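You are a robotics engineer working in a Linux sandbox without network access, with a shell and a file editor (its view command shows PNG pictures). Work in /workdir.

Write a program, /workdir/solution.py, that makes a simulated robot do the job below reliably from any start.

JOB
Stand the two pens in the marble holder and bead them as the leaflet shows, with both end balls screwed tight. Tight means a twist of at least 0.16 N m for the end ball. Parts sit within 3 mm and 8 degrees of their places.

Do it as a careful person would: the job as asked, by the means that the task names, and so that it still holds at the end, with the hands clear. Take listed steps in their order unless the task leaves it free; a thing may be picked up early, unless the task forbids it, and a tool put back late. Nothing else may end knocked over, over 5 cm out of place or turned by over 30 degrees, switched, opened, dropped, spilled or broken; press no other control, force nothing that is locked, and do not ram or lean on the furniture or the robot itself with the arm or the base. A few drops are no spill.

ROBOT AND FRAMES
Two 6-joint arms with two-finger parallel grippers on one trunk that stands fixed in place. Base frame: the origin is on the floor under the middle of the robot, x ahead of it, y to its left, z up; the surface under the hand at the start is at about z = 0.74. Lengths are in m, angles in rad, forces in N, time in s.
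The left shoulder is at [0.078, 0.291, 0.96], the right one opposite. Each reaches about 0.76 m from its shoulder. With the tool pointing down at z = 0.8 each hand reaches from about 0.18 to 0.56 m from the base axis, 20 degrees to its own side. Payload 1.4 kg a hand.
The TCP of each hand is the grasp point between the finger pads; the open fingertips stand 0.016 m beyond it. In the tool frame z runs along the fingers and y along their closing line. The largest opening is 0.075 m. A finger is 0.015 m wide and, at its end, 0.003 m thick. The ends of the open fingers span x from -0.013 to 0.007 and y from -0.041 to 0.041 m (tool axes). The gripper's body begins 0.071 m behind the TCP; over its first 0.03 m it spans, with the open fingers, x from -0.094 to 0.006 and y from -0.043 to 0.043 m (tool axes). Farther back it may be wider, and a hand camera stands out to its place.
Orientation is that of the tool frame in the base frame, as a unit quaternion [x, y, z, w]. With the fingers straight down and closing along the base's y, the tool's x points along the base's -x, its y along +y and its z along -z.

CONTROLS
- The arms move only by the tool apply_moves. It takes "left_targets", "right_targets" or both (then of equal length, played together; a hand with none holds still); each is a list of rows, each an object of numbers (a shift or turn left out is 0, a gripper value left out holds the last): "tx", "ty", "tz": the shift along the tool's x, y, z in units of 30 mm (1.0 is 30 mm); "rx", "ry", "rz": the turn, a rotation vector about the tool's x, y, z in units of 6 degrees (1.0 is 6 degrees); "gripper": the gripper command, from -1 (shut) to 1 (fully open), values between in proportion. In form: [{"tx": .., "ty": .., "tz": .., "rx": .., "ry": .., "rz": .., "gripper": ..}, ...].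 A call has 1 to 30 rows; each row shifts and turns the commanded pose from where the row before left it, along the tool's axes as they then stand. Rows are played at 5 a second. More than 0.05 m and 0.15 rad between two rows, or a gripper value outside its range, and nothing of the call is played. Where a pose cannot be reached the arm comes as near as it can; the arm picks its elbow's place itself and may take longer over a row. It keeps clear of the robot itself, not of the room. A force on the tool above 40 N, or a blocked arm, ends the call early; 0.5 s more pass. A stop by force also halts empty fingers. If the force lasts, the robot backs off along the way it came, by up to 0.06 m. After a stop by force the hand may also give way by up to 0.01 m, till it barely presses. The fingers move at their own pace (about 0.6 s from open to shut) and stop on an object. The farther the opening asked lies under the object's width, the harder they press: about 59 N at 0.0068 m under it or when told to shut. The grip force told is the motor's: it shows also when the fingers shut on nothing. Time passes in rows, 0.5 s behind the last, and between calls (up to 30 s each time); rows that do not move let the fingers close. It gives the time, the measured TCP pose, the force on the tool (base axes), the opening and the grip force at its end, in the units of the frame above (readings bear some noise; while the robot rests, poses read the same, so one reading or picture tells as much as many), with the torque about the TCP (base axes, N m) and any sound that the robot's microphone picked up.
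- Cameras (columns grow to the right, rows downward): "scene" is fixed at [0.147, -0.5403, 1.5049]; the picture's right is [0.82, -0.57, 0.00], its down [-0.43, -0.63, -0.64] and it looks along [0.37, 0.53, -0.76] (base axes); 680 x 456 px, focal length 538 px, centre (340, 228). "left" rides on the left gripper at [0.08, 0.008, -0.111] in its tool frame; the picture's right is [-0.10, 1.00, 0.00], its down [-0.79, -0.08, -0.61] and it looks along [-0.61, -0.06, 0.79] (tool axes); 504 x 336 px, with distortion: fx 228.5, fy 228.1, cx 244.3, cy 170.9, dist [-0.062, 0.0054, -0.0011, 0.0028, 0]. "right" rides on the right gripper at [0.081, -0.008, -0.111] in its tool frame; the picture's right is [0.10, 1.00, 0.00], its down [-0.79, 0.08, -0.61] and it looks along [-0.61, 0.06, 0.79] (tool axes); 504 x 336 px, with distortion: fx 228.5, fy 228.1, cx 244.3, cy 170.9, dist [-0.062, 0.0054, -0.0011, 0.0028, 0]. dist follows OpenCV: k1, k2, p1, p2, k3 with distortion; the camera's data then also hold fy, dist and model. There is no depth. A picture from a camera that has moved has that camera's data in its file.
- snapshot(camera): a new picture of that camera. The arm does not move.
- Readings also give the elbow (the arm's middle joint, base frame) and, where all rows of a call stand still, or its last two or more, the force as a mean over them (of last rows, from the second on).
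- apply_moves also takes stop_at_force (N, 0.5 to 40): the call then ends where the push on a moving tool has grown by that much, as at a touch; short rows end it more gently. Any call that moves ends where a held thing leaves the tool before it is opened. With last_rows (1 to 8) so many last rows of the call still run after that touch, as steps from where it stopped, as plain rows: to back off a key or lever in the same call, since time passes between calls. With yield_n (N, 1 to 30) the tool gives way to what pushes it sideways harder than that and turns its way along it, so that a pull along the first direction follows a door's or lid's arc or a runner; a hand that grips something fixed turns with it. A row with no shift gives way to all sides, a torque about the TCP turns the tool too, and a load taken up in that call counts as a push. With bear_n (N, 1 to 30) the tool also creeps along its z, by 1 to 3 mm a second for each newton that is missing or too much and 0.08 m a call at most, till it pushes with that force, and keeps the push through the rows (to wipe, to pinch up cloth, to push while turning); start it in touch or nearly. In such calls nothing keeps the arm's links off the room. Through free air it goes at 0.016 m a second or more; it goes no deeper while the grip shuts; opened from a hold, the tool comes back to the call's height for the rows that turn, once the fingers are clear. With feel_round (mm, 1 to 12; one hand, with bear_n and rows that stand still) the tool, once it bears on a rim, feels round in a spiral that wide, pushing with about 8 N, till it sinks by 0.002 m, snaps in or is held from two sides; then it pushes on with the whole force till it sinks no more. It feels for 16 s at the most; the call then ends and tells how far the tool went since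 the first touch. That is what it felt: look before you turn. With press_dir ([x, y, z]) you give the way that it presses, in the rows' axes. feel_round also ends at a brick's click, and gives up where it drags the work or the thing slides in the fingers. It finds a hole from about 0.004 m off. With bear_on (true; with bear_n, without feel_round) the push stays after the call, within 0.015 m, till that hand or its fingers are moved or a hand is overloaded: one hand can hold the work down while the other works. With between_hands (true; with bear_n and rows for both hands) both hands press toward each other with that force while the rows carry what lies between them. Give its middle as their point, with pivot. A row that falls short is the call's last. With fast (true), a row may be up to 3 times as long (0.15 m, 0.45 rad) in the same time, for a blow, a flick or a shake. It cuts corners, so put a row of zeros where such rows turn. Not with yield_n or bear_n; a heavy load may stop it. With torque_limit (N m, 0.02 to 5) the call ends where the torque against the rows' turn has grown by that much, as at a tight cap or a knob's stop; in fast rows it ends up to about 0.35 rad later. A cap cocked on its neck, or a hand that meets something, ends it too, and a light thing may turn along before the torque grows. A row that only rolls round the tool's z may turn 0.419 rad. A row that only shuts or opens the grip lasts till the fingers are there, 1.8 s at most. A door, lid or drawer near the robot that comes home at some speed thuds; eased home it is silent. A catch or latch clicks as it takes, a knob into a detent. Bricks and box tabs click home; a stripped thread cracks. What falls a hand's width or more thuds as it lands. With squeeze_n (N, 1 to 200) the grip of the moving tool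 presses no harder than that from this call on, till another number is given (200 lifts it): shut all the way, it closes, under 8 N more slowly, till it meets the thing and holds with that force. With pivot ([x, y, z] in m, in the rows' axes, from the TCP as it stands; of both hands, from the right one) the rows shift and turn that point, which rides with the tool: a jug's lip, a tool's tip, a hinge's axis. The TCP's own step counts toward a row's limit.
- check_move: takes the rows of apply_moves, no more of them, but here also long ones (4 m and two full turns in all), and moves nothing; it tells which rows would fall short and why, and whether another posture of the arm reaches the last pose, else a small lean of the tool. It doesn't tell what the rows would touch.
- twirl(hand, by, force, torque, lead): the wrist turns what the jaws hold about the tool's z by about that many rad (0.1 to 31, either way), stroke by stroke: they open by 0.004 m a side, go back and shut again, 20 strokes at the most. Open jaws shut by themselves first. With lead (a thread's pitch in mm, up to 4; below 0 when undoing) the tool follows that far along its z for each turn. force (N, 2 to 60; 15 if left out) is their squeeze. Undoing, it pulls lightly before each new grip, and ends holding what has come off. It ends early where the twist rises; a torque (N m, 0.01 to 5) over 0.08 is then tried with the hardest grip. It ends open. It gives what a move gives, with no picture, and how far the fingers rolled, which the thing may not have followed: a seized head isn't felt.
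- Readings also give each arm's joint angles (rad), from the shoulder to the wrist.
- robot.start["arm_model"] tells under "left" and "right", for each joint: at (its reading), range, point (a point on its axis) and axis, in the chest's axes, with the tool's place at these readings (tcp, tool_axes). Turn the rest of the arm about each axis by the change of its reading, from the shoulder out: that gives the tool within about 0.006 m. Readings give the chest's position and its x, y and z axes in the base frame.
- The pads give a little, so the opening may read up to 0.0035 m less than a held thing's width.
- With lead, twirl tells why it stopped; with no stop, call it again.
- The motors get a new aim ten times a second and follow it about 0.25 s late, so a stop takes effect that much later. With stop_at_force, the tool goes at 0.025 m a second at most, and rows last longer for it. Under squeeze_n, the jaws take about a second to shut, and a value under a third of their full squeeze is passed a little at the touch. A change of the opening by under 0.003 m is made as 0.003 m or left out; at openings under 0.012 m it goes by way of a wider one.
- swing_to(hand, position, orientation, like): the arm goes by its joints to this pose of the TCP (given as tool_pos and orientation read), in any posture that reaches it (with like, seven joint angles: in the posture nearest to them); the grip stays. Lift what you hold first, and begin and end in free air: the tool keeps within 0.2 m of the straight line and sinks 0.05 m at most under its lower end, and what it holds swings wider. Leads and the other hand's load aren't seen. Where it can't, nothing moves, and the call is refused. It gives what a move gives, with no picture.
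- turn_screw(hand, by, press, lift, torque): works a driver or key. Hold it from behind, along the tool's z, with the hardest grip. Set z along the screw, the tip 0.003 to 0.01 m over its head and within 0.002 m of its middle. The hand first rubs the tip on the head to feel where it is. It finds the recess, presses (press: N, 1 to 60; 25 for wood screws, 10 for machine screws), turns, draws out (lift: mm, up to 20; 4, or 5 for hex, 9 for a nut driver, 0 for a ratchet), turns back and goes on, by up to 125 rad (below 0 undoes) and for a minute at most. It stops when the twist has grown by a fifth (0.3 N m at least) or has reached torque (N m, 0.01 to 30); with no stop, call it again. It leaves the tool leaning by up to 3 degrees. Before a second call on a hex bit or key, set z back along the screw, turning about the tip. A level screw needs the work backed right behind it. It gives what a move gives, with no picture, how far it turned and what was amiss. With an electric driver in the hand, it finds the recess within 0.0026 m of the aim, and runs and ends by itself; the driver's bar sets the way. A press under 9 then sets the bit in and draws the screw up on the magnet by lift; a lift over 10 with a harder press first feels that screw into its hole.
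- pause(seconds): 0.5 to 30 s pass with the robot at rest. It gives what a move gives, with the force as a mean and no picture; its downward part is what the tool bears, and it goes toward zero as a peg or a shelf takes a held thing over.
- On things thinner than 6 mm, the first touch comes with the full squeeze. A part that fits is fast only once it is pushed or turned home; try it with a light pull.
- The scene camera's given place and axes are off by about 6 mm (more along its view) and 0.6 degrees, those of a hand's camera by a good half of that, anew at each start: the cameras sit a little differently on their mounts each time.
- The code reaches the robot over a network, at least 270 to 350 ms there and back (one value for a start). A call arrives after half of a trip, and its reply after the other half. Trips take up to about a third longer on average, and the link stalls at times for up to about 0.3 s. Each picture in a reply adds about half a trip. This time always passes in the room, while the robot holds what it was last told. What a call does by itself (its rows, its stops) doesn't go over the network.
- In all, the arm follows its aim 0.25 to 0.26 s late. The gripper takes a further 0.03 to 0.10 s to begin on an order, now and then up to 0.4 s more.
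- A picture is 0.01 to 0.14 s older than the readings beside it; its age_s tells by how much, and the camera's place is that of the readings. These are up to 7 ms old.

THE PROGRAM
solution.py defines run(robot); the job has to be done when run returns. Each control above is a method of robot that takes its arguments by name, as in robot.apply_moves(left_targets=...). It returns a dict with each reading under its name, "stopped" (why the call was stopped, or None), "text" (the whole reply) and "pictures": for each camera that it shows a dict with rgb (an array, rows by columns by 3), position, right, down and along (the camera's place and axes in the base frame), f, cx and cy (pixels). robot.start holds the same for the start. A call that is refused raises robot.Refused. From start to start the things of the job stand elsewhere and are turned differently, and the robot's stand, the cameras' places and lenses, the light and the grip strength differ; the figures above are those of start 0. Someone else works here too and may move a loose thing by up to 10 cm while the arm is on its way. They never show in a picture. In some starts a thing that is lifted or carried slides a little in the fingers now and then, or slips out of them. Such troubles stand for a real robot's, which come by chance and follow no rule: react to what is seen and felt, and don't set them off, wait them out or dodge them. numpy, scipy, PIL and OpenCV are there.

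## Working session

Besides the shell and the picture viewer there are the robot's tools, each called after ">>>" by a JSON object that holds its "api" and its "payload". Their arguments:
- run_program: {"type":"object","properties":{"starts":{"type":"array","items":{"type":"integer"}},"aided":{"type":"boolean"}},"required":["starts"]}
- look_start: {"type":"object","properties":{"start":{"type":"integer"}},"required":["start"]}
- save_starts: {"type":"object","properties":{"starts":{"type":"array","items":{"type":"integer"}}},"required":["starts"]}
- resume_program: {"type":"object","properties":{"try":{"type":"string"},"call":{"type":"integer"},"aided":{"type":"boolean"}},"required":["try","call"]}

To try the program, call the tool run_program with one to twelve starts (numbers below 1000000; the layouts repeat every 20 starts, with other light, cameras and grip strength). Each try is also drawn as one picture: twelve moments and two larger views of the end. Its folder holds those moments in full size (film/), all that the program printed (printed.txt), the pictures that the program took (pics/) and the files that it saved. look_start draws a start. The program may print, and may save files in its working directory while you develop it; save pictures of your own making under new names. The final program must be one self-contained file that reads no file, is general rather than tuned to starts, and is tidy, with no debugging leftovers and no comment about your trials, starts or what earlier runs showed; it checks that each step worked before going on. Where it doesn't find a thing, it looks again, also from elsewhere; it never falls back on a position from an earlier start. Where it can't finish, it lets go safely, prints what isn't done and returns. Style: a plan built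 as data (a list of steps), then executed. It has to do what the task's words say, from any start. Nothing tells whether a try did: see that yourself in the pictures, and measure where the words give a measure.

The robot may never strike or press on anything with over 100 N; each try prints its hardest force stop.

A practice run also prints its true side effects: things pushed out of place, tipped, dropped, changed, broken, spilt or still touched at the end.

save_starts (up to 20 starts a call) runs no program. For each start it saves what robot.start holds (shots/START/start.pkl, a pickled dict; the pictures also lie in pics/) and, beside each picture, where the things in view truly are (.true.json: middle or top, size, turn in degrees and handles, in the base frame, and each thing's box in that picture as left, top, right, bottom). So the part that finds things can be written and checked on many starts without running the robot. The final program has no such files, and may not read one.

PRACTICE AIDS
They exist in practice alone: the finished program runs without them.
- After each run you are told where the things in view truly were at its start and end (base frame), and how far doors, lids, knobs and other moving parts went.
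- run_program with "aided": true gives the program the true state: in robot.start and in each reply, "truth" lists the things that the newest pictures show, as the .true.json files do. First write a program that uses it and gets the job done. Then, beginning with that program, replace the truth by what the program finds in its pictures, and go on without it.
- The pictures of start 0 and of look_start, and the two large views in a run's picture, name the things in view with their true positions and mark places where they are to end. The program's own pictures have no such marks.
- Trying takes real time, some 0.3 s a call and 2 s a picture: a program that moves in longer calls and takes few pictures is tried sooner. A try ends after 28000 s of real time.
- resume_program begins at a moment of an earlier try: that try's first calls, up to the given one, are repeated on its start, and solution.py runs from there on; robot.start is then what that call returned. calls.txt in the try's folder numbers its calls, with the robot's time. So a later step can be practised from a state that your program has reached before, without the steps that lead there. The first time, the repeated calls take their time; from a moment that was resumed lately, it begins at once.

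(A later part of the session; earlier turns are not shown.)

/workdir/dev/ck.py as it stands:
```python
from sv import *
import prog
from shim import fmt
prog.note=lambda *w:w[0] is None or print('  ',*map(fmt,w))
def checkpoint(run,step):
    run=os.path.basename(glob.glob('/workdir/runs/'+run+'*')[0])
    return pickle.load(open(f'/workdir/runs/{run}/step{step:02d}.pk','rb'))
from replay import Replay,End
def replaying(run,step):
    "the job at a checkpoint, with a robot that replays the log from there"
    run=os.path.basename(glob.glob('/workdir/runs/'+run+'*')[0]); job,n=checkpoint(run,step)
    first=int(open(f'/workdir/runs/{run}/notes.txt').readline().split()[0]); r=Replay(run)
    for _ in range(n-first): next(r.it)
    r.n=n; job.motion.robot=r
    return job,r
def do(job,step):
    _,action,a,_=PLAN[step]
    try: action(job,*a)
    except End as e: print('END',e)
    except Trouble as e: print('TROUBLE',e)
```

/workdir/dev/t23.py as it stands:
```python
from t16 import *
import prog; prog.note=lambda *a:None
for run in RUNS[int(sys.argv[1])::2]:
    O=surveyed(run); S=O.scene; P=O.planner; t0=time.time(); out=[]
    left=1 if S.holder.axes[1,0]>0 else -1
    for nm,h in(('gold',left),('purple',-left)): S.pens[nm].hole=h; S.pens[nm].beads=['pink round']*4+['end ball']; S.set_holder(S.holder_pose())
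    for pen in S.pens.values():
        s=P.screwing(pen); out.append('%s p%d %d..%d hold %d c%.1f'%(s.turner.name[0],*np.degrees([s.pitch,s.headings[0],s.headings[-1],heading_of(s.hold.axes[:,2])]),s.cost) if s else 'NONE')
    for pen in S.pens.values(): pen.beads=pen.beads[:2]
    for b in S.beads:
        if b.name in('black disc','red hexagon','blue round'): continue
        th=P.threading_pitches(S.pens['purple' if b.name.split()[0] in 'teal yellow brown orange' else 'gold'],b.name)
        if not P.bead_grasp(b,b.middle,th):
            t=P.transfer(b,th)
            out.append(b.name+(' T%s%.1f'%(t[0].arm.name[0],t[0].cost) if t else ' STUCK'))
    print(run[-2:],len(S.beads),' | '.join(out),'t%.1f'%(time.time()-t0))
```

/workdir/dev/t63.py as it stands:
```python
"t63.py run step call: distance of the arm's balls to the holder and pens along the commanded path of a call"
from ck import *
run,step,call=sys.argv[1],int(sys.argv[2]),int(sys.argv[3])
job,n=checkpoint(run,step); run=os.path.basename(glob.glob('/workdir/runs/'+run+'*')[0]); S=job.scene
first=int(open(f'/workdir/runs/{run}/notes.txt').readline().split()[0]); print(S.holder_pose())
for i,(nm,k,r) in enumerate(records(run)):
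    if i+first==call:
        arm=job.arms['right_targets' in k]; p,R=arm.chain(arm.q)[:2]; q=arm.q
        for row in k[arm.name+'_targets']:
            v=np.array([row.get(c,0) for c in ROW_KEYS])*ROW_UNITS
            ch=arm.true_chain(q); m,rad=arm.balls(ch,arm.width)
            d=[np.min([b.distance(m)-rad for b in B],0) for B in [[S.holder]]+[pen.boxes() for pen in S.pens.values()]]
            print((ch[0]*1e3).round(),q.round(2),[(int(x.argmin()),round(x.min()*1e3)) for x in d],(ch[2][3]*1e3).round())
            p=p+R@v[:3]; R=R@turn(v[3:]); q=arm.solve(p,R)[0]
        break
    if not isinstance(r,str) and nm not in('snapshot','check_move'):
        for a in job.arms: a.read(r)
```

```bash
cd /workdir/dev; cat ../src/p8_job.py
```

```text
# ----------------------------------------------------------------------------------------------
# The job
# ----------------------------------------------------------------------------------------------

ATTEMPTS = 6
LEFT, RIGHT = 1, -1


class Job(Hands):
    """The steps of the plan. Each can be begun anew after trouble, and goes on from where it had got to."""

    def __init__(self, robot):
        super().__init__(robot)
        self.holder_shifted = False

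    def find_hidden(self):
        """Search, behind the holder first, for the beads that the survey did not show."""
        for name, kind in KINDS.items():
            while name not in SPARES and sum(bead.name == name for bead in self.scene.beads) < kind.wanted:
                self.last_seen = self.scene.holder.middle + [0.06, 0, 0]
                self.search_bead(name)

    def bring_holder_in_reach(self):
        """Leave the holder where it is, unless the hands could not screw the balls on there."""
        if self.holder_shifted or np.isfinite(self.planner.screwing_cost(self.scene.holder_pose())):
            return
        self.put_back()
        shift = self.planner.holder_shift()
        note("shift", shift and (shift.pose - self.scene.holder_pose(), shift.cost))
        if shift:
            self.shift_holder(shift)
            self.holder_shifted = True
            self.check_holder()

    def clear_the_way(self):
        """Move the parts that the hands could no longer get at once the pens stand."""
        needed = [bead for bead in self.scene.beads if bead.name not in SPARES]
        bearable = [max(self.planner.picking_cost(bead) + 0.3, 0.7) for bead in needed]
        with self.scene.finished(self.scene.holder_pose()):
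            barred = [bead for bead, cost in zip(needed, bearable) if self.planner.picking_cost(bead) > cost]
            threading = [self.planner.threading_pitches(self.scene.pens["gold"], bead.name) for bead in barred]
        for barred_bead, costs in zip(barred, threading):
            bead = self.locate_bead(barred_bead.name, barred_bead.middle)
            transfer = self.planner.transfer(bead, costs)
            note("barred", bead.name, bool(transfer))
            if transfer:
                self.move_bead(bead, *transfer)

    def hole_on(self, side):
        """The hole that is on the robot's left or right, or the one that is still free."""
        taken = [pen.hole for pen in self.scene.pens.values() if pen.hole]
        return -taken[0] if taken else side * (1 if self.scene.holder.axes[1, 0] > 0 else -1)

    def stand(self, name, side):
        camera = self.arms[0]
        if name not in self.scene.pens or not self.scene.pens[name].hole:
            if not self.held:
                pen = self.locate_pen(name)
                grasp = self.planner.pen_grasp(pen, self.hole_on(side))
                if not grasp:
                    raise NoRoom(f"the {name} pen is out of reach")
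                self.pick_pen(pen, grasp)
            camera = self.insert_pen(self.hole_on(side))
        if not self.confirm(self.scene.pens[name], camera):
            del self.scene.pens[name]
            raise Trouble(f"the {name} pen does not stand in the holder")

    def move_bead(self, bead, pick, put, place):
        self.pick_bead(bead, pick)
        self.put_down(put.axes, place)

    def fetch(self, name, pen):
        """Pick up a bead so that it can be threaded, setting it down elsewhere first if need be."""
        threading = self.planner.threading_pitches(pen, name)
        for _ in range(4):
            bead = self.locate_bead(name, self.scene.holder.middle)
            grasp = self.planner.bead_grasp(bead, bead.middle, threading) if bead.axis[2] > 0.99 else None
            if grasp:
                return self.pick_bead(bead, grasp)
            transfer = self.planner.transfer(bead, threading)
            if not transfer:
                raise NoRoom(f"the {name} is out of reach")
            self.move_bead(bead, *transfer)
        raise Trouble(f"the {name} will not stand upright")

    def thread(self, pen_name, name, place):
        """Put a bead or end ball on a pen, on top of as many others as its place says."""
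        pen, camera = self.scene.pens[pen_name], self.arms[0]
        if len(pen.beads) == place:
            if not self.held:
                self.fetch(name, pen)
            camera = self.slip_on(pen)
        if not self.confirm(pen, camera):
            pen.beads.pop()
            raise Trouble(f"the {name} is not on the {pen_name} pen")

    def tighten(self, pen_name):
        pen = self.scene.pens[pen_name]
        self.check_holder()
        plan = self.planner.screwing(pen)
        if not plan:
            raise NoRoom(f"the hands cannot both get at the {pen_name} pen")
        self.screw_down(pen, plan)

    def inspect(self):
        self.check_holder()
        for pen in self.scene.pens.values():
            if not self.confirm(pen, self.arms[0]):
                raise Trouble(f"the {pen.name} pen does not look as it should")

    def free_hands(self):
        """Draw both hands out of close quarters, the upper one first, and see if they still hold a part."""
        self.motion.call("pause", seconds=0.5)
        if self.held and not self.still_held():
            self.release()
        for arm in sorted(self.arms, key=lambda arm: -arm.pose()[0][2]):
            self.withdraw(arm)

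    def put_back(self):
        if self.held:
            self.put_down(*self.origin)

    def recover(self):
        """Get ready for another attempt. A part stays in the hand only if the holder was the trouble."""
        for arm in self.arms:
            self.planner.shunned[arm].append(arm.q)
        self.free_hands()
        if self.scene.table:
            if not self.check_holder():
                self.put_back()
            self.bring_holder_in_reach()

    def attempt(self, step):
        """Carry out a step, with further attempts after trouble. Tells whether it is done.

        Pictures that show too little for a fit count as trouble, too.
        """
        self.planner.begin_anew()
        for number in range(ATTEMPTS):
            self.tidy_up()
            note("STEP", step.action.__name__, *step.arguments)
            try:
                if number:
                    self.recover()
                step.action(self, *step.arguments)
                return True
            except (Trouble, ValueError, IndexError) as trouble:
                note(None if isinstance(trouble, Trouble) else "ERROR", __import__("traceback").format_exc())
                print(f"Trouble: {trouble}.")
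                self.planner.leeway += 0.0015 * isinstance(trouble, NoRoom)
        return False

    def stand_clear(self):
        """Put back whatever is held and take both hands away, as far as that can safely be done."""
        for action, *arguments in ([self.free_hands], [self.put_back], *([self.park, arm] for arm in self.arms)):
            try:
                action(*arguments)
            except Trouble as trouble:
                print(f"Trouble: {trouble}.")


class Step(NamedTuple):
    """A line of the plan. If a vital one cannot be done, the job ends there."""
    text: str
    action: Callable
    arguments: tuple = ()
    vital: bool = True


BEADS = {"gold": ("pink round", "white disc", "green melon", "white disc", "pink round"),
         "purple": ("teal round", "yellow hexagon", "brown barrel", "orange hexagon")}
SPARES = ("red hexagon", "blue round", "black disc")
PLAN = [
    Step("find the parts", Job.survey),
    Step("find the holder", Job.check_holder),
    Step("find the parts that lie hidden", Job.find_hidden, vital=False),
    Step("have the holder within reach", Job.bring_holder_in_reach),
    Step("move parts that the pens would bar", Job.clear_the_way, vital=False),
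    Step("stand the gold pen in the holder", Job.stand, ("gold", LEFT)),
    Step("stand the purple pen in the holder", Job.stand, ("purple", RIGHT)),
    *(Step(f"thread bead {place + 1} of the {pen} pen ({bead})", Job.thread, (pen, bead, place))
      for pen, beads in BEADS.items() for place, bead in enumerate(beads)),
    Step("set an end ball on the gold pen", Job.thread, ("gold", "end ball", len(BEADS["gold"]))),
    Step("screw the gold pen's end ball tight", Job.tighten, ("gold",), vital=False),
    Step("set an end ball on the purple pen", Job.thread, ("purple", "end ball", len(BEADS["purple"]))),
    Step("screw the purple pen's end ball tight", Job.tighten, ("purple",)),
    Step("see that both pens look as in the leaflet", Job.inspect),
]


def run(robot):
    job, undone = Job(robot), list(PLAN)
    try:
        for step in PLAN:
            if job.attempt(step):
                undone.remove(step)
            elif step.vital:
                break
            else:
                job.stand_clear()
    finally:
        job.stand_clear()
        if undone:
            print("Not done: " + "; ".join(step.text for step in undone) + ".")
        else:
            print("Both pens stand beaded in the holder, with their end balls tight.")
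```

```bash
cd /workdir/dev; python3 t63.py 047_start142 13 484; (python3 t23.py 0 > ../tmp/o0.txt 2>&1 &) ; python3 t23.py 1 > ../tmp/o1.txt 2>&1; sleep 5; cat ../tmp/o0.txt ../tmp/o1.txt | sort
```

```text
[ 0.44 -0.02 -0.99]
[449. -48. 945.] [0.59 0.63 1.12 1.   1.68 0.4 ] [(0, 133), (18, 53), (0, 21)] [ 412.  -64. 1186.]
[428. -54. 928.] [0.6  0.64 1.16 1.05 1.64 0.39] [(18, 116), (18, 43), (19, 20)] [ 414.  -61. 1173.]
[406. -61. 914.] [0.6  0.65 1.2  1.1  1.6  0.38] [(18, 103), (22, 43), (25, 31)] [ 415.  -60. 1159.]
[384. -68. 903.] [0.6  0.66 1.24 1.15 1.57 0.37] [(19, 95), (28, 46), (31, 40)] [ 415.  -58. 1145.]
[361. -75. 894.] [0.6  0.67 1.28 1.2  1.53 0.36] [(19, 97), (34, 44), (35, 30)] [ 416.  -57. 1131.]
[338. -83. 887.] [0.61 0.67 1.32 1.25 1.49 0.35] [(22, 107), (35, 38), (35, 27)] [ 415.  -56. 1117.]
[316. -90. 883.] [0.61 0.68 1.36 1.3  1.46 0.34] [(35, 109), (35, 39), (43, 39)] [ 414.  -55. 1103.]
[294. -98. 881.] [0.61 0.69 1.4  1.35 1.42 0.33] [(35, 101), (44, 45), (51, 45)] [ 413.  -55. 1089.]
[ 283. -101.  867.] [0.61 0.72 1.44 1.34 1.4  0.32] [(35, 86), (51, 38), (51, 22)] [ 413.  -54. 1067.]
[ 284. -100.  834.] [0.61 0.78 1.48 1.24 1.4  0.32] [(35, 56), (51, 16), (51, -9)] [ 414.  -54. 1034.]
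[ 283. -101.  800.] [0.61 0.84 1.53 1.14 1.4  0.32] [(35, 35), (51, 1), (51, -26)] [ 413.  -54. 1000.]
                                 ^^^^^^^^^^^
                                 ^^^^^^^^^^^
    cost[part] = np.where(lack > self.leeway, np.inf,
    cost[part] = np.where(lack > self.leeway, np.inf,
    holds = self.costs(other, barrel, holding, approach(holding, 0.045), BARREL_OPENING, obstacles)
    holds = self.costs(other, barrel, holding, approach(holding, 0.045), BARREL_OPENING, obstacles)
    s=P.screwing(pen); out.append('%s p%d %d..%d hold %d c%.1f'%(s.turner.name[0],*np.degrees([s.pitch,s.headings[0],s.headings[-1],heading_of(s.hold.axes[:,2])]),s.cost) if s else 'NONE')
    s=P.screwing(pen); out.append('%s p%d %d..%d hold %d c%.1f'%(s.turner.name[0],*np.degrees([s.pitch,s.headings[0],s.headings[-1],heading_of(s.hold.axes[:,2])]),s.cost) if s else 'NONE')
  File "/workdir/dev/prog.py", line 1642, in costs
  File "/workdir/dev/prog.py", line 1642, in costs
  File "/workdir/dev/prog.py", line 1767, in screwing
  File "/workdir/dev/prog.py", line 1767, in screwing
  File "/workdir/dev/t23.py", line 8, in <module>
  File "/workdir/dev/t23.py", line 8, in <module>
AttributeError: 'Planner' object has no attribute 'leeway'
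AttributeError: 'Planner' object has no attribute 'leeway'
Traceback (most recent call last):
Traceback (most recent call last):
```

```bash
cd /workdir/dev; cat ../src/p4_scene.py
```

```text
# ----------------------------------------------------------------------------------------------
# The things on the table
# ----------------------------------------------------------------------------------------------

@dataclass
class Kind:
    """A kind of bead: its profile (height and radius in mm, about its middle) and its tone."""
    profile: list
    tone: tuple
    wanted: int
    mirrored: bool = True

    def __post_init__(self):
        self.profile = np.array(self.profile + [(-h, r) for h, r in self.profile] * self.mirrored) / 1000
        self.foot, self.width = -self.profile[:, 0].min(), 2 * self.profile[:, 1].max() + 0.0006
        self.height = np.ptp(self.profile[:, 0])

    def rest_height(self, axis):
        """How high above the floor the middle lies when the axis points this way."""
        rise = axis[..., 2:]
        return (np.sqrt(np.maximum(1 - rise**2, 0)) * (self.profile[:, 1] + 0.0003)
                - rise * self.profile[:, 0]).max(-1)


ROUND = [(8, 4), (6, 6.4), (3, 8.4), (0, 8.7)]
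HEXAGON = [(8, 4.3), (3, 9.1)]
DISC = [(4, 6.3), (2, 8.2), (0, 8.4)]
BALL = [(7.2 * np.sin(a), 7.2 * np.cos(a)) for a in degrees_from(-15, 90, 15)] + [(-10.5, 3.7)]
KINDS = {
    "pink round": Kind(ROUND, (0.28, 0.22, 0.01), 2),
    "white disc": Kind(DISC, (-0.10, 0.14, 0.17), 2),
    "green melon": Kind([(8, 4), (6, 7.2), (3, 9.2), (0, 9.6)], (-0.25, -0.16, -0.02), 1),
    "teal round": Kind(ROUND, (-0.81, 0.03, -0.14), 1),
    "yellow hexagon": Kind(HEXAGON, (0.07, -0.59, 0.01), 1),
    "brown barrel": Kind([(8, 5.4), (4, 7.1), (0, 7.6)], (0.34, -0.29, -0.26), 1),
    "orange hexagon": Kind(HEXAGON, (0.40, -0.39, -0.07), 1),
    "end ball": Kind(BALL, (0.19, -0.47, -0.17), 2, mirrored=False),
    "red hexagon": Kind(HEXAGON, (1.08, 0.19, -0.26), 1),
    "blue round": Kind(ROUND, (-0.34, 0.51, -0.17), 1),
    "black disc": Kind(DISC, (0.0, 0.10, -0.35), 1),
}
WHITE, GREY = ((-0.12, 0.16, 0.10), (0.09, 0.10, 0.10)), ((-0.12, 0.24, -0.10), (0.09, 0.12, 0.12))
STEEL, MARBLE_LIGHTNESS = np.array([-0.5, 0.87, 0.0]), 0.1
PEN_TONES = {"gold": ((0.15, -0.55, -0.12), (0.14, 0.18, 0.25)),
             "purple": ((0.22, 0.52, -0.13), (0.2, 0.2, 0.25))}

HOLDER_HALF, HOLDER_TOP, HOLE_OFFSET, HOLE_RADIUS = (0.065, 0.03, 0.028), 0.796, 0.035, 0.006
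BOARD_HALF, BOARD_TOP, PEG_SHOULDER, PEG_TOP = (0.115, 0.052, 0.005), 0.75, 0.755, 0.762
PEGS = np.stack(grid([-0.09, -0.03, 0.03, 0.09], [-0.028, 0.028], [0.0]), -1)
LEAFLET_HALF, LEAFLET_LEAN = (0.002, 0.21, 0.15), np.radians(26.5)
REST_HEIGHT, KIT_HEIGHT, KIT_BEGINS = 0.015, 0.07, -0.3

# Along a pen, from its middle towards the rod's end.
PEN_TIP, CONE_END, COLLAR, ROD_END = -0.081, -0.067, 0.009, 0.081
BALL_LOOSE, BALL_TIGHT, THREAD_TURNS = 0.0865, 0.0835, 6.0
BARREL_RADIUS, ROD_RADIUS = 0.0055, 0.0015
ON_REST, ON_TABLE, STANDING = 0.758, TABLE + BARREL_RADIUS, 0.827
HOLE_DEPTH = HOLDER_TOP - STANDING - PEN_TIP


@dataclass(eq=False)
class Bead:
    """A loose bead or end ball. Its axis runs through the hole; a ball's points away from the collar."""
    name: str
    mark: Mark
    axis: np.ndarray = field(default_factory=UP.copy)

    @property
    def kind(self):
        return KINDS[self.name]

    @property
    def middle(self):
        return self.mark.place

    def boxes(self):
        return [Box(self.middle, (0, 0, 0), radius=self.kind.width / 2)]


@dataclass(eq=False)
class Pen:
    """A pen. Its axis points to the rod's end; once it stands, it has a hole and takes beads."""
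    name: str
    middle: np.ndarray
    axis: np.ndarray
    hole: int = None
    beads: list = field(default_factory=list)
    turns: float = 0.0

    def at(self, along):
        return self.middle + along * self.axis

    def stack_top(self):
        return COLLAR + sum(KINDS[name].height for name in self.beads if name != "end ball")

    def seats(self):
        """How far along the pen the middle of each of its beads lies."""
        kinds = [KINDS[name] for name in self.beads]
        middles = COLLAR + np.cumsum([kind.height for kind in kinds]) - [kind.foot for kind in kinds]
        ball = np.interp(self.turns, [0, THREAD_TURNS], [BALL_LOOSE, BALL_TIGHT])
        return [ball if name == "end ball" else middle for name, middle in zip(self.beads, middles)]

    def lowering(self, name):
        """How far past the rod's end a bead's foot is brought before it is let go."""
        return 0.005 if name == "end ball" else min(0.028, ROD_END - self.stack_top() - 0.003)

    def boxes(self):
        parts = [(PEN_TIP + 0.005, COLLAR - 0.003, BARREL_RADIUS), (COLLAR, ROD_END, 0.003)]
        parts += [(COLLAR + 0.008, self.stack_top() - 0.006, 0.0105)] * bool(self.beads)
        parts += [(ROD_END, ROD_END + 0.006, 0.009)] * ("end ball" in self.beads)
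        return [Box(self.at((low + high) / 2), (0, 0, abs(high - low) / 2), frame_along(self.axis), radius)
                for low, high, radius in parts]

    def stations(self):
        """Where along the pen its outline can be seen, with the radius there."""
        first = HOLDER_TOP - STANDING if self.hole else PEN_TIP
        along = np.arange(first + 0.002, (COLLAR if "end ball" in self.beads else ROD_END) - 0.001, 0.002)
        along = along[(along < COLLAR - 0.001) | (along > self.stack_top() + 0.002)]
        radius = np.interp(along, [PEN_TIP, CONE_END, COLLAR, COLLAR + 0.0001],
                           [0.001, BARREL_RADIUS, BARREL_RADIUS, ROD_RADIUS])
        return (np.r_[along, np.add.outer(self.seats(), [-0.001, 0, 0.001]).ravel()],
                np.r_[radius, np.repeat([KINDS[name].profile[:, 1].max() for name in self.beads], 3)])


def pen_outline(stations, middles, axes, eye):
    """Points and normals of a pen's outline, for one or many poses."""
    along, radius = (np.tile(values, 2)[:, None] for values in stations)
    side = unit(np.cross(axes, eye - middles))[..., None, :] * np.repeat([1, -1], len(along) // 2)[:, None]
    return middles[..., None, :] + along * axes[..., None, :] + radius * side, side


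def rectangle_outline(half_x, half_y, height):
    points = [[x, y, height] for y in (half_y, -half_y) for x in np.linspace(-0.9, 0.9, 14) * half_x]
    points += [[x, y, height] for x in (half_x, -half_x) for y in np.linspace(-0.8, 0.8, 7) * half_y]
    return np.array(points), np.repeat([[0, 1, 0], [0, -1, 0], [1, 0, 0], [-1, 0, 0]], [14, 14, 7, 7], 0)


def placed(*outlines):
    """A function that gives the points and normals of outlines for poses (x, y and yaw)."""
    points, normals = (np.vstack(part) for part in zip(*outlines))

    def at_poses(poses, _eye):
        axes = np.swapaxes(turn(poses[..., 2:] * UP), -1, -2)
        return (poses * [1, 1, 0])[..., None, :] + points @ axes, normals @ axes
    return at_poses


HOLDER_OUTLINE = placed(rectangle_outline(*HOLDER_HALF[:2], HOLDER_TOP), *(
    (HOLE_RADIUS * circle(12) + [x, 0, HOLDER_TOP], circle(12)) for x in (HOLE_OFFSET, -HOLE_OFFSET)))
BOARD_OUTLINE = placed(rectangle_outline(*BOARD_HALF[:2], BOARD_TOP))
LEAFLET_OUTLINE = placed(
    (np.linspace([0, -0.2, TABLE], [0, 0.2, TABLE], 40), np.tile([-1, 0, 0], (40, 1))),
    *((np.linspace([0, y, TABLE], [0.1 * np.tan(LEAFLET_LEAN), y, TABLE + 0.1], 10), np.tile([0, y, 0], (10, 1)))
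      for y in (LEAFLET_HALF[1], -LEAFLET_HALF[1])))


def fit_outline(views, outline, start, steps, screens=(), first=2, paired=False):
    """The pose at which outline(poses, eye) fits the pictures best, and how well it does."""
    shown = [(view, view.shows(outline(np.array(start), view.eye)[0], screens)) for view in views]
    shown = [(view, seen) for view, seen in shown if seen.mean() > 0.2]
    if not shown:
        return np.array(start), 0.0
    best = start
    for gap, scale, reach in ((1.5, 1.0, first), (1.0, 0.3, 2)):
        best, fit = climb(lambda poses: sum(edge_score(view, *outline(poses, view.eye), gap, seen, paired)
                                            for view, seen in shown), best, np.multiply(steps, scale), 2, reach)
    return best, fit / sum(seen.mean() for _, seen in shown)


def box_round(patch, height):
    """The smallest box of a given height that stands on the table round a patch of points."""
    middle, size, angle = cv2.minAreaRect(patch)
    return Box(np.r_[middle, TABLE], np.r_[np.divide(size, 2), height], turn(np.radians(angle) * UP))


def tone_miss(tones, kind):
    """How unlike a kind these tones are, in standard deviations."""
    spread = np.r_[0.05 + 0.12 * np.abs(kind.tone[:2]), 0.06]
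    return norm((tones - kind.tone) / spread)


class Scene:
    """What is where, as far as the pictures have shown it."""

    def __init__(self, calibration):
        self.calibration = calibration
        self.holder = self.leaflet = self.table = None
        self.boards, self.kit, self.beads, self.pens = [], [], [], {}
        self.decoys, self.keep_out = [], []

    def holder_pose(self):
        return np.r_[self.holder.middle[:2], heading_of(self.holder.axes[:, 0])]

    def hole(self, side):
        return self.holder.middle + self.holder.axes @ [side * HOLE_OFFSET, 0, HOLDER_HALF[2]]

    def set_holder(self, pose):
        """Put the holder, and with it the pens that stand in it, at x, y and yaw."""
        self.holder = Box(np.r_[pose[:2], HOLDER_TOP - HOLDER_HALF[2]], HOLDER_HALF, turn(pose[2] * UP))
        for pen in self.pens.values():
            if pen.hole:
                pen.middle, pen.axis = self.hole(pen.hole) + (STANDING - HOLDER_TOP) * UP, UP.copy()

    def obstacles(self, *but):
        things = [thing for thing in self.beads + list(self.pens.values()) if thing not in but]
        pegs = [Box(board.middle + board.axes @ peg, (0, 0, PEG_TOP - board.middle[2] - 0.003), radius=0.003)
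                for board in self.boards for peg in PEGS]
        return ([box for box in (self.holder, self.leaflet) if box and box not in but] + self.boards + pegs
                + self.kit + [box for thing in things for box in thing.boxes()])

    @contextmanager
    def without(self, bead):
        """The scene as it will be once a bead has been picked up."""
        beads, self.beads = self.beads, [other for other in self.beads if other is not bead]
        try:
            yield
        finally:
            self.beads = beads

    @contextmanager
    def finished(self, pose):
        """The scene as it will be with both pens standing beaded, and the holder at this pose."""
        holder, pens = self.holder, self.pens
        self.pens = {name: Pen(name, UP, UP, hole, ["pink round"] * 4 + ["end ball"])
                     for name, hole in zip(PEN_TONES, (1, -1))}
        self.set_holder(pose)
        try:
            yield
        finally:
            self.holder, self.pens = holder, pens

    def screens(self, *but):
        """The boxes that may hide something lying on the table."""
        return [box for box in (ROBOT_STAND, self.holder, self.leaflet) if box] + [
            box for pen in self.pens.values() if pen.hole and pen not in but for box in pen.boxes()]

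    def floor_at(self, point):
        """The height on which a bead at this place rests."""
        if self.holder and self.holder.distance(np.r_[point[:2], self.holder.middle[2]]) < 0:
            return HOLDER_TOP
        for board in self.boards:
            local = (point - board.middle) @ board.axes * [1, 1, 0]
            if (np.abs(local) - BOARD_HALF < 0.004).all():
                return PEG_SHOULDER if norm(PEGS - local).min() < 0.008 else BOARD_TOP
        return TABLE

    def find_holder(self, views, area=WORK_AREA):
        """Look for the holder's white top with its two dark holes."""
        points = area_grid(HOLDER_TOP, area)
        tones = tone_map(views, points)
        dent = np.clip(tones[..., 2] - cv2.medianBlur(np.ascontiguousarray(tones[..., 2]), 5)
                       + tones[..., 2] - cv2.GaussianBlur(tones[..., 2], (0, 0), 5), -0.2, 0)
        template = frame_template(*HOLDER_HALF[:2], 0.005) + [(1, 0, 0, *HOLDER_HALF[:2])] + [
            (-0.5, x, 0, 0.004, 0.004) for x in (HOLE_OFFSET, -HOLE_OFFSET)]
        yaws = degrees_from(-90, 85, 5) + (self.holder_pose()[2] if self.holder else 0)
        starts = [np.r_[place[:2], yaw] for place, yaw, _ in matches(
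            likeness(tones, *WHITE) + 4 * dent, points, template, yaws, 4)]
        starts += [self.holder_pose()] if self.holder else []
        fits = [fit_outline(views, HOLDER_OUTLINE, start, [0.002, 0.002, 0.03]) for start in starts]
        pose, fit = max(fits, key=lambda fit: fit[1])
        note("holder", pose, *[f[1] for f in fits])
        if fit > 0.25:
            self.set_holder(pose)
        return fit > 0.25

    def track_holder(self, view, least=0.27):
        """Where a picture shows the holder, or None if it does not fit that well near where it was."""
        start = self.holder_pose()
        screens = [box for pen in self.pens.values() if pen.hole for box in pen.boxes()[1:]]
        pose, fit = fit_outline([view], HOLDER_OUTLINE, start, [0.0012, 0.0012, 0.015], screens, 3)
        note("track", (pose - start) * 1e3, fit)
        return pose if fit > least else None

    def find_furnishing(self, views):
        """The leaflet, the boards, the table's edge and other kit: what is only to be avoided."""
        points = area_grid(BOARD_TOP)
        tones = tone_map(views, points, self.screens())
        template = [(1, 0.012, 0, 0.012, 0.21), (-1, -0.012, 0, 0.012, 0.21),
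                    (-0.3, 0.01, 0.235, 0.01, 0.015), (-0.3, 0.01, -0.235, 0.01, 0.015)]
        foot, yaw, score = matches(likeness(tones, *WHITE), points, template, degrees_from(-45, 45, 1.5))[0]
        if score > 0.25:
            pose = fit_outline(views, LEAFLET_OUTLINE, np.r_[foot[:2] + 0.01 * level(yaw)[:2], yaw],
                               [0.002, 0.004, 0.01], self.screens(), 3)[0]
            axes = turn(pose[2] * UP) @ turn([0, LEAFLET_LEAN, 0])
            self.leaflet = Box(np.r_[pose[:2], TABLE] + axes @ (LEAFLET_HALF * np.array([1, 0, 1])),
                               LEAFLET_HALF, axes)
        self.find_boards(views, tones, points)
        wood = (norm(tones[..., :2]) < 0.08) & (tones[..., 2] > -0.2) & tones.any(-1)
        self.table = box_round(np.vstack(patches(smoothed(wood, cv2.MORPH_OPEN, 7), points, 0.006)), 0.1)
        coloured = (norm(tones[..., :2]) > 0.16) & (norm(tones[..., :2] - GREY[0][:2]) > 0.2)
        coloured &= self.on_table(points, 0.01) & (self.leaflet_gap(points) > 0.03)
        for board in self.boards:
            coloured &= board.distance(points) > 0.002
        coloured = smoothed(smoothed(coloured, cv2.MORPH_OPEN, 3), cv2.MORPH_CLOSE, 5)
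        self.kit = [box_round(patch, KIT_HEIGHT) for patch in patches(coloured, points, 0.0015)
                    if patch[:, 1].min() < KIT_BEGINS]
        self.kit += [box_round(patch, REST_HEIGHT) for patch in patches(
            smoothed(coloured, cv2.MORPH_OPEN, 13), points, 0.0015) if patch[:, 1].min() > KIT_BEGINS]

    def find_boards(self, views, tones, points):
< truncated lines 303-333 >
...r way in (yaw, yaw + np.pi)]
                fits = [self.fit_pen(pen, views, 0.005) for pen in pens]
                ratings = [fit + self.rod_fit(pen, views) + 0.05 * (known is not None and known @ pen.axis > 0.9)
                           for fit, pen in zip(fits, pens)]
                pen = pens[np.argmax(ratings)]
                found.append((self.fit_pen(pen, views, 0.005) * self.barrel_tint(pen, views), pen))
                note(name, height, score, np.array(fits), np.array(ratings), self.barrel_tint(pen, views), pen.middle)
        rating, pen = max(found, key=lambda option: option[0], default=(0, None))
        if rating > 0.19:
            self.pens[name] = pen
        return rating > 0.19

    def fit_pen(self, pen, views, step):
        """Fit a lying pen's place and heading to the pictures, and tell how well they fit."""
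        start, yaw, stations = pen.middle, heading_of(pen.axis), pen.stations()
        axes = turn(yaw * UP)

        def pose_of(changes):
            return start + (changes * [1, 1, 0]) @ axes.T, level(yaw + changes[..., 2])

        change, fit = fit_outline(views, lambda changes, eye: pen_outline(stations, *pose_of(changes), eye),
                                  np.zeros(3), [step, 0.0015, 0.025], self.screens(), 3, True)
        pen.middle, pen.axis = pose_of(change)
        return fit

    def rod_fit(self, pen, views):
        """How clearly the pictures show a lying pen's rod as a thin grey line. This tells its ends apart."""
        rod, total, count = pen.at(np.linspace(COLLAR + 0.018, ROD_END - 0.003, 30)[:, None]), 0, 10
        for view in views:
            toward = view.eye - pen.middle
            side = unit(np.cross(pen.axis, toward)) * (ROD_RADIUS + 2 * PIXEL * norm(toward))
            left, middle, right = (pick_pixels(view.sharp, view.project(rod + k * side)) for k in (-1, 0, 1))
            ridge = np.maximum(np.minimum((middle - left) @ STEEL, (middle - right) @ STEEL) - 0.01, 0)
            seen = view.shows(rod, self.screens())
            total, count = total + (seen * ridge / (ridge + 0.04)).sum(), count + seen.sum()
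        return total / count

    def barrel_tint(self, pen, views):
        """The share of a lying pen's barrel that has the pen's tint."""
        line = pen.at(np.linspace(CONE_END + 0.003, COLLAR - 0.003, 20)[:, None])
        seen = np.array([view.shows(line, self.screens()) for view in views])
        return (seen & [has_tint(view, line, PEN_TONES[pen.name][0]) for view in views]).sum() / (seen.sum() + 1)

    def find_beads(self, views, names, area=WORK_AREA):
        """Look for beads of these kinds, apart from those already known. Gives the new ones."""
        taken = [box for thing in self.beads + list(self.pens.values()) for box in thing.boxes()]
        taken += [Box(box.middle, box.half + UP, box.axes, 0.015 if box.half[2] == KIT_HEIGHT else -0.007)
                  for box in self.kit] + self.decoys
        blobs = [blob for height in (TABLE + 0.0085, BOARD_TOP + 0.01)
                 for blob in zip(*shared_blobs(views, area_grid(height, area), self.screens()))]
        if any(pen.beads for pen in self.pens.values()):
            on_holder = area_grid(HOLDER_TOP + 0.0085, self.holder.middle[:2] + np.array([[-0.08], [0.08]]))
            blobs += [(place, tone + [0, 0, MARBLE_LIGHTNESS], strength)
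                      for place, tone, strength in zip(*shared_blobs(views, on_holder, self.screens()))
                      if self.floor_at(place) == HOLDER_TOP]
        blobs = [blob for blob in blobs if min((box.distance(blob[0]) for box in taken), default=1) > 0.004]
        blobs.sort(key=lambda blob: -blob[2])
        blobs = [blob for i, blob in enumerate(blobs) if self.on_table(blob[0], -0.01)
                 and all(norm((blob[0] - other[0])[:2]) > 0.014 for other in blobs[:i])]
        places, tones, strengths = (np.reshape([blob[k] for blob in blobs], shape)
                                    for k, shape in enumerate([(-1, 3), (-1, 3), -1]))
        usual = np.array([0.33 * norm(np.array(KINDS[name].tone)) for name in names])[:, None]
        cost = np.array([tone_miss(tones, KINDS[name])**2 for name in names]).reshape(len(names), -1)
        cost = cost + 3 * np.maximum(np.log(usual / strengths), 0)**2
        note("beads", [(name, np.sort(row)[:3].round(1).tolist()) for name, row in zip(names, cost)])
        found = [self.add_bead(names[row], places[column])
                 for row, column in zip(*linear_sum_assignment(np.c_[cost, np.full((len(names),) * 2, 16)]))
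                 if column < len(blobs)]
        for bead in found:
            for view in views:
                self.sight(view, bead, 0.006)
        return found

    def add_bead(self, name, place):
        self.beads.append(Bead(name, self.new_mark(np.r_[place[:2], self.floor_at(place) + KINDS[name].foot])))
        return self.beads[-1]

    def new_mark(self, place):
        self.calibration.marks.append(Mark(place, place, (0.004, 0.004, 0.0008)))
        return self.calibration.marks[-1]

    def fit_axis(self, bead, views):
        """Fit a lying bead's axis to close pictures. Gives middle, axis and the lead of 'upright'."""
        kind, floor = bead.kind, self.floor_at(bead.middle)
        screens = self.screens() + self.boards

        def pose_of(poses):
            axes = np.sin(poses[..., 2:3]) * level(poses[..., 3]) + np.cos(poses[..., 2:3]) * UP
            return np.concatenate([poses[..., :2], floor + kind.rest_height(axes)[..., None]], -1), axes

        def score(poses):
            middles, axes = pose_of(poses)
            total = 0
            for view in views:
                toward = unit(view.eye - bead.middle)
                points, normals = solid_outline(kind.profile, axes, toward, 24)
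                seen = view.shows(bead.middle + solid_outline(kind.profile, UP, toward, 24)[0], screens)
                total += edge_score(view, middles[:, None] + points, normals, 1.2, seen)
                if kind.mirrored and seen.mean() > 0.6:
                    total += 0.25 * hole_score(view, middles, axes, kind)
            return total / len(views)

        shifts = np.stack(grid(*[np.arange(-0.003, 0.0035, 0.001)] * 2), -1) + bead.middle[:2]
        fits = []
        for low, high in ((0, 0), (0.55, 1.57) if kind.mirrored else (1.55, 1.9)):
            tilts, ways = grid(np.arange(low, high + 0.01, 0.25), degrees_from(0, 350, 12) * bool(high))
            starts = np.unique(np.c_[tilts, ways], axis=0)
            starts = np.c_[np.repeat(shifts, len(starts), 0), np.tile(starts, (len(shifts), 1))]
            scores = np.concatenate([score(part) for part in np.array_split(starts, len(starts) // 500 + 1)])
            fits.append(climb(lambda poses: score(poses) - (poses[:, 2] < low) - (poses[:, 2] > high),
                              starts[np.argmax(scores)], [0.0005, 0.0005, 0.12, 0.1], 3, 1))
        lead = fits[0][1] - fits[1][1]
        return *pose_of(fits[int(lead < 0)][0]), lead

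    def outline_in_sight(self, view, bead):
        """A lying bead's outline and which of its points a picture shows, or None if it shows too few."""
        toward, distance = unit(view.eye - bead.middle), norm(view.eye - bead.middle)
        if toward[2] < 0.1 or distance > 0.55 or not view.shows(bead.middle):
            return None
        outline = solid_outline(bead.kind.profile, bead.axis, toward)
        screens = self.screens() + [other.boxes()[0] for other in self.beads
                                    if other is not bead and norm(other.middle - bead.middle) < 0.06
                                    and norm(view.eye - other.middle) < distance]
        screens += self.boards * (self.floor_at(bead.middle) == TABLE)
        seen = view.shows(bead.middle + 1.15 * outline[0], screens)
        return (outline, seen) if seen.mean() > 0.7 else None

    def sight(self, view, bead, search):
        """Measure a lying bead in a picture for the calibration. Tells if it was made out."""
        outline, seen = self.outline_in_sight(view, bead) or (None, None)
        if not outline:
            return False
        found, fit = measure(view, bead.middle, outline, search, seen / seen.mean())
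        if fit < 0.25 or tint_share(view, found + 0.6 * outline[0][seen], bead.kind) < 0.5:
            return False
        bead.mark.sightings.append((view, view.ray_to(found), 0.4))
        return True


def sideways(view, point):
    """The level direction across the line of sight."""
    return unit(np.cross(UP, point - view.eye))


def fit_lean(view, pen, along, screens, reach):
    """How far across the line of sight a point of an upright pen truly lies, and the fit."""
    stations, side = pen.stations(), sideways(view, pen.middle)
    points, normals = pen_outline(stations, pen.middle, pen.axis, view.eye)
    levers = np.tile(stations[0] - along, 2)
    share = np.stack([1 - levers / levers[0], levers / levers[0]])
    shifts, fit = fit_outline([view], lambda shifts, _: (points + (shifts @ share)[..., None] * side, normals),
                              np.zeros(2), [0.0006, 0.0006], screens, int(reach / 0.0006), True)
    return shifts[0], fit


def fit_held_pen(view, name, spot, axis, hinge):
    """The axis of a pen that may have turned between the pads about the gripped spot, and the fit."""
    stations, side = Pen(name, spot, axis).stations(), np.cross(hinge, axis)
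    barrel = np.linspace(CONE_END, COLLAR - 0.008, 20)[:, None]

    def score(changes):
        axes = turn(changes[:, :1] * hinge) @ axis
        middles = spot + changes[:, 1:] * side - PEN_GRIP * axes
        points, normals = pen_outline(stations, middles, axes, view.eye)
        tones = pick_pixels(view.sharp, view.project(middles[:, None] + barrel * axes[:, None]))
        return (edge_score(view, points, normals, 1.5, view.shows(points), True)
                + 0.3 * likeness(tones[..., :2], *np.array(PEN_TONES[name])[:, :2]).mean(-1))

    options = np.stack(grid(degrees_from(-60, 60, 0.6), np.arange(-0.004, 0.0045, 0.001)), -1)
    start = options[np.argmax(np.concatenate([score(part) for part in np.array_split(options, 8)]))]
    change, fit = climb(score, start, [0.005, 0.0005], 1)
    return turn(change[0] * hinge) @ axis, fit


def fingers_hide(arm, eye, points):
    """Whether one of an arm's fingers is between the eye and points that lie between its pads."""
    tcp, axes = arm.pose()
    eye, points = (eye - tcp) @ axes, (points - tcp) @ axes
    hidden = np.zeros(len(points), bool)
    for plane in np.sign(eye[1]) * (arm.width / 2 + np.array([0.0, 0.004])) if abs(eye[1]) > 0.02 else ():
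        x, _, z = (points + ((plane - points[:, 1]) / (eye[1] - points[:, 1]))[:, None] * (eye - points)).T
        hidden |= (z < 0.0165) & (x < 0.007) & (x > -0.008 - 0.65 * (0.016 - z))
    return hidden


def fit_bead(view, name, middle, axis, search, hand=None):
    """Where across the line of sight a bead near this place lies, or None. A hand may be holding it."""
    points, normals = solid_outline(KINDS[name].profile, axis, unit(view.eye - middle))
    seen = ~fingers_hide(hand, view.eye, middle + points) if hand else view.shows(middle + points)
    if seen.mean() < 0.3:
        return None
    found, fit = measure(view, middle, (points, normals), search, seen / seen.mean())
    inner = found + 0.7 * points[seen]
    share = tint_share(view, inner[~fingers_hide(hand, view.eye, inner)] if hand else inner, KINDS[name])
    note("bead", name, view.arm.name, seen.mean(), fit, share, (found - middle) * 1e3)
    return found if fit > 0.25 and share > 0.4 else None


def hole_score(view, middles, axes, kind):
    """How much darker than all round it the mouth of a bead's hole is, for many poses."""
    facing = dot(axes, unit(view.eye - middles))
    outward = axes * np.sign(facing)[..., None]
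    first = unit(np.cross(outward, [0.3, 0.5, 0.01]))
    ring = circle(8)[:, :2] @ np.stack([first, np.cross(outward, first)], -2)
    mouths = (middles + (kind.foot - 0.0004) * outward)[..., None, :]
    around, inside = (pick_pixels(view.sharp, view.project(points))[..., 2] for points in (
        mouths + 0.0042 * ring - 0.0008 * outward[..., None, :], mouths + 0.0008 * ring))
    contrast = np.sort(around, -1)[..., 1:4].mean(-1) - inside.mean(-1)
    return np.maximum(contrast / (np.abs(contrast) + 0.1), -0.3) * np.clip(np.abs(facing) / 0.25 - 0.5, 0, 1)


def has_tint(view, points, tone):
    """Which of these points have the tint of a tone, in whatever light or shade they lie."""
    tones, shades = pick_pixels(view.sharp, view.project(points)), view.shades(tone)
    tint = np.stack([np.interp(tones[..., 2], shades[:, 2], shades[:, k]) for k in (0, 1)], -1)
    tints = np.array([tint, (tint + tone[:2]) / 2])
    along = np.clip(dot(tones[..., :2], tints) / dot(tints, tints), 0.6, 1.5)[..., None] * tints
    return (norm(tones[..., :2] - along) < 0.1 + 0.15 * norm(along)).any(0)


def tint_share(view, points, kind):
    return has_tint(view, points, kind.tone).sum() / max(len(points), 1)


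def pen_tints(view, pen, screens, reach=0.006):
    """For a standing pen's barrel and each of its beads: the share of it that has the right tint.

    The pen is shifted to where that fits best. Parts that are hidden get NaN.
    """
    side, toward = sideways(view, pen.middle), unit(view.eye - pen.middle)
    up = unit(np.cross(toward, side)) * np.sign(np.cross(toward, side)[2])
    front = unit(toward * [1, 1, 0])
    parts = [(-0.008, 0.012, BARREL_RADIUS, PEN_TONES[pen.name][0])]
    parts += [(seat, 0.35 * KINDS[name].foot, KINDS[name].width / 2, KINDS[name].tone)
              for name, seat in zip(pen.beads, pen.seats())]
    across, along = (values[:, None] for values in grid(np.linspace(-0.5, 0.5, 5), np.linspace(-1, 1, 3)))
    shifts = np.stack(grid(np.arange(-reach, reach + 1e-4, 0.001), np.arange(-0.004, 0.0041, 0.001)), -1) @ [side, up]
    shares = np.full((len(parts), len(shifts)), np.nan)
    for share, (middle, half, radius, tone) in zip(shares, parts):
        points = pen.at(middle + half * along) + radius * (across * side + 0.9 * front)
        seen = view.shows(points, screens)
        if seen.mean() > 0.5:
            share[:] = has_tint(view, points[seen] + shifts[:, None], tone).mean(-1)
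    return shares[:, np.argmax(np.nansum(shares, 0) - 10 * norm(shifts))]


def bare_rod_fit(view, pen, screens):
    """How clearly a picture shows the bare rod where a standing pen's newest bead should be."""
    seat, side = pen.seats()[-1], sideways(view, pen.middle)
    shifts = fit_lean(view, pen, seat, screens, 0.006)[0] + np.linspace(-0.001, 0.001, 5)
    along, normals = np.tile(np.linspace(-0.001, 0.003, 5), 2)[:, None], np.repeat([side, -side], 5, 0)
    edges = pen.at(seat + along) + ROD_RADIUS * normals + shifts[:, None, None] * side
    return edge_score(view, edges, normals, paired=True).max()


def note(*words):
    pass
```

```bash
cd /workdir/dev; sed -i 's/P=O.planner; t0/P=O.planner; P.begin_anew(); t0/' t23.py; (python3 t23.py 0 > ../tmp/o0.txt 2>&1 &) ; python3 t23.py 1 > ../tmp/o1.txt 2>&1; sleep 15; cat ../tmp/o0.txt ../tmp/o1.txt | sort; sed -n 302,336p ../src/p4_scene.py; grep -n "def shared_blobs" -A32 ../src/p2b_maps.py
```

```text
40 14 l p29 29..-100 hold 59 c1.6 | l p50 14..-90 hold 50 c2.1 t5.2
41 14 l p20 -5..-119 hold 29 c1.8 | l p29 25..-105 hold 80 c1.7 t8.4
42 14 r p20 105..-25 hold -59 c1.7 | l p50 25..-105 hold 80 c2.0 | teal round Tl1.3 t7.6
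43 14 r p50 80..-25 hold -70 c2.3 | r p40 90..-40 hold -80 c1.9 t4.6
44 14 r p50 80..-20 hold -59 c2.2 | r p40 100..-29 hold -59 c1.7 t5.0
45 14 r p20 100..-29 hold -59 c1.7 | NONE | white disc Tl0.0 | teal round Tl0.0 | brown barrel Tl0.0 | end ball Tl0.1 t5.9
46 14 l p50 5..-80 hold 40 c2.5 | l p59 5..-80 hold 90 c3.1 t3.7
47 14 r p29 95..-35 hold -70 c1.6 | r p50 85..-35 hold -59 c1.9 t5.1
48 14 l p50 35..-85 hold 80 c2.1 | l p50 10..-65 hold 80 c3.0 t4.8
49 14 l p10 5..-125 hold 50 c1.4 | l p20 25..-105 hold 80 c1.5 t7.7
50 14 r p29 100..-29 hold -70 c1.8 | r p20 100..-29 hold -90 c1.7 | green melon Tr0.6 t8.3
51 14 r p50 95..-14 hold -50 c2.0 | l p50 10..-85 hold 59 c2.5 t4.2
52 14 r p20 100..-29 hold -80 c1.5 | r p10 90..-40 hold 10 c1.8 t6.3
53 14 l p10 -10..-140 hold 20 c1.4 | l p20 14..-105 hold 50 c1.7 t7.0
54 14 l p20 40..-90 hold 80 c1.4 | l p40 35..-95 hold 70 c1.9 t5.0
55 14 l p10 29..-100 hold 100 c1.2 | l p10 10..-119 hold 50 c1.5 t7.8
56 14 l p40 0..-65 hold 29 c3.0 | l p50 5..-75 hold 50 c2.8 t3.3
57 14 r p29 105..-20 hold -50 c1.7 | l p50 5..-85 hold 50 c2.6 t4.1
58 14 r p40 95..-35 hold -70 c1.9 | l p59 5..-95 hold 90 c2.8 | end ball STUCK t4.5
59 14 r p59 70..-20 hold -80 c2.9 | r p50 75..-20 hold -50 c2.3 t3.1
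    def find_boards(self, views, tones, points):
        self.boards = []
        for place, yaw, score in matches(likeness(tones, *GREY), points, frame_template(*BOARD_HALF[:2], 0.005),
                                         degrees_from(-90, 88, 2), 6):
            if score > 0.2 and len(self.boards) < 2 and all(b.distance(place) > 0.05 for b in self.boards):
                pose = fit_outline(views, BOARD_OUTLINE, np.r_[place[:2], yaw], [0.002, 0.002, 0.02],
                                   self.screens(), 3)[0]
                self.boards.append(Box(np.r_[pose[:2], BOARD_TOP - BOARD_HALF[2]], BOARD_HALF, turn(pose[2] * UP)))

    def on_table(self, points, margin):
        return self.table.distance(points) < -margin

    def leaflet_gap(self, points):
        """How far in front of the leaflet, or beside it, the points lie."""
        if not self.leaflet:
            return np.inf
        local = (points - self.leaflet.middle) @ self.leaflet.axes
        return np.maximum(-local[..., 0], np.abs(local[..., 1]) - LEAFLET_HALF[1])

    def find_pen(self, name, views, area=WORK_AREA, known=None):
        """Look for a pen that lies on the rest or on the table. Its axis may be known from before."""
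        template = [(1, 0, 0, 0.032, 0.004), (-0.5, 0, 0.012, 0.032, 0.003), (-0.5, 0, -0.012, 0.032, 0.003)]
        found = []
        for height in (ON_REST, ON_TABLE):
            points = area_grid(height, area)
            evidence = likeness(tone_map(views, points, self.screens()), *PEN_TONES[name])
            if height == ON_TABLE:
                for box in self.kit:
                    evidence[box.distance(points) < 0] = 0
            place, yaw, score = matches(evidence, points, template, degrees_from(0, 175, 5))[0]
            if score > 0.15:
                pens = [Pen(name, place + 0.033 * level(way), level(way)) for way in (yaw, yaw + np.pi)]
                fits = [self.fit_pen(pen, views, 0.005) for pen in pens]
                ratings = [fit + self.rod_fit(pen, views) + 0.05 * (known is not None and known @ pen.axis > 0.9)
                           for fit, pen in zip(fits, pens)]
118:def shared_blobs(views, points, screens):
119-    """The places, tones and strengths of the blobs on which the pictures agree."""
120-    count, total, tones = 0, 0, 0
121-    for view in views:
122-        seen, strength, tone = blob_map(view, points, screens)
123-        weight = seen * np.minimum(1, 0.33 / norm(view.eye - points))**2
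124-        count, total = count + weight, total + weight * strength
125-        tones = tones + (weight * (np.maximum(strength, 0) + 1e-4))[..., None] * np.dstack([tone, seen])
126-    strength = total / (count + 0.5)
127-    found = peaks(strength, 0.02, 11)
128-    return points[found], tones[found, :3] / (tones[found, 3:] + 1e-9), strength[found]
```

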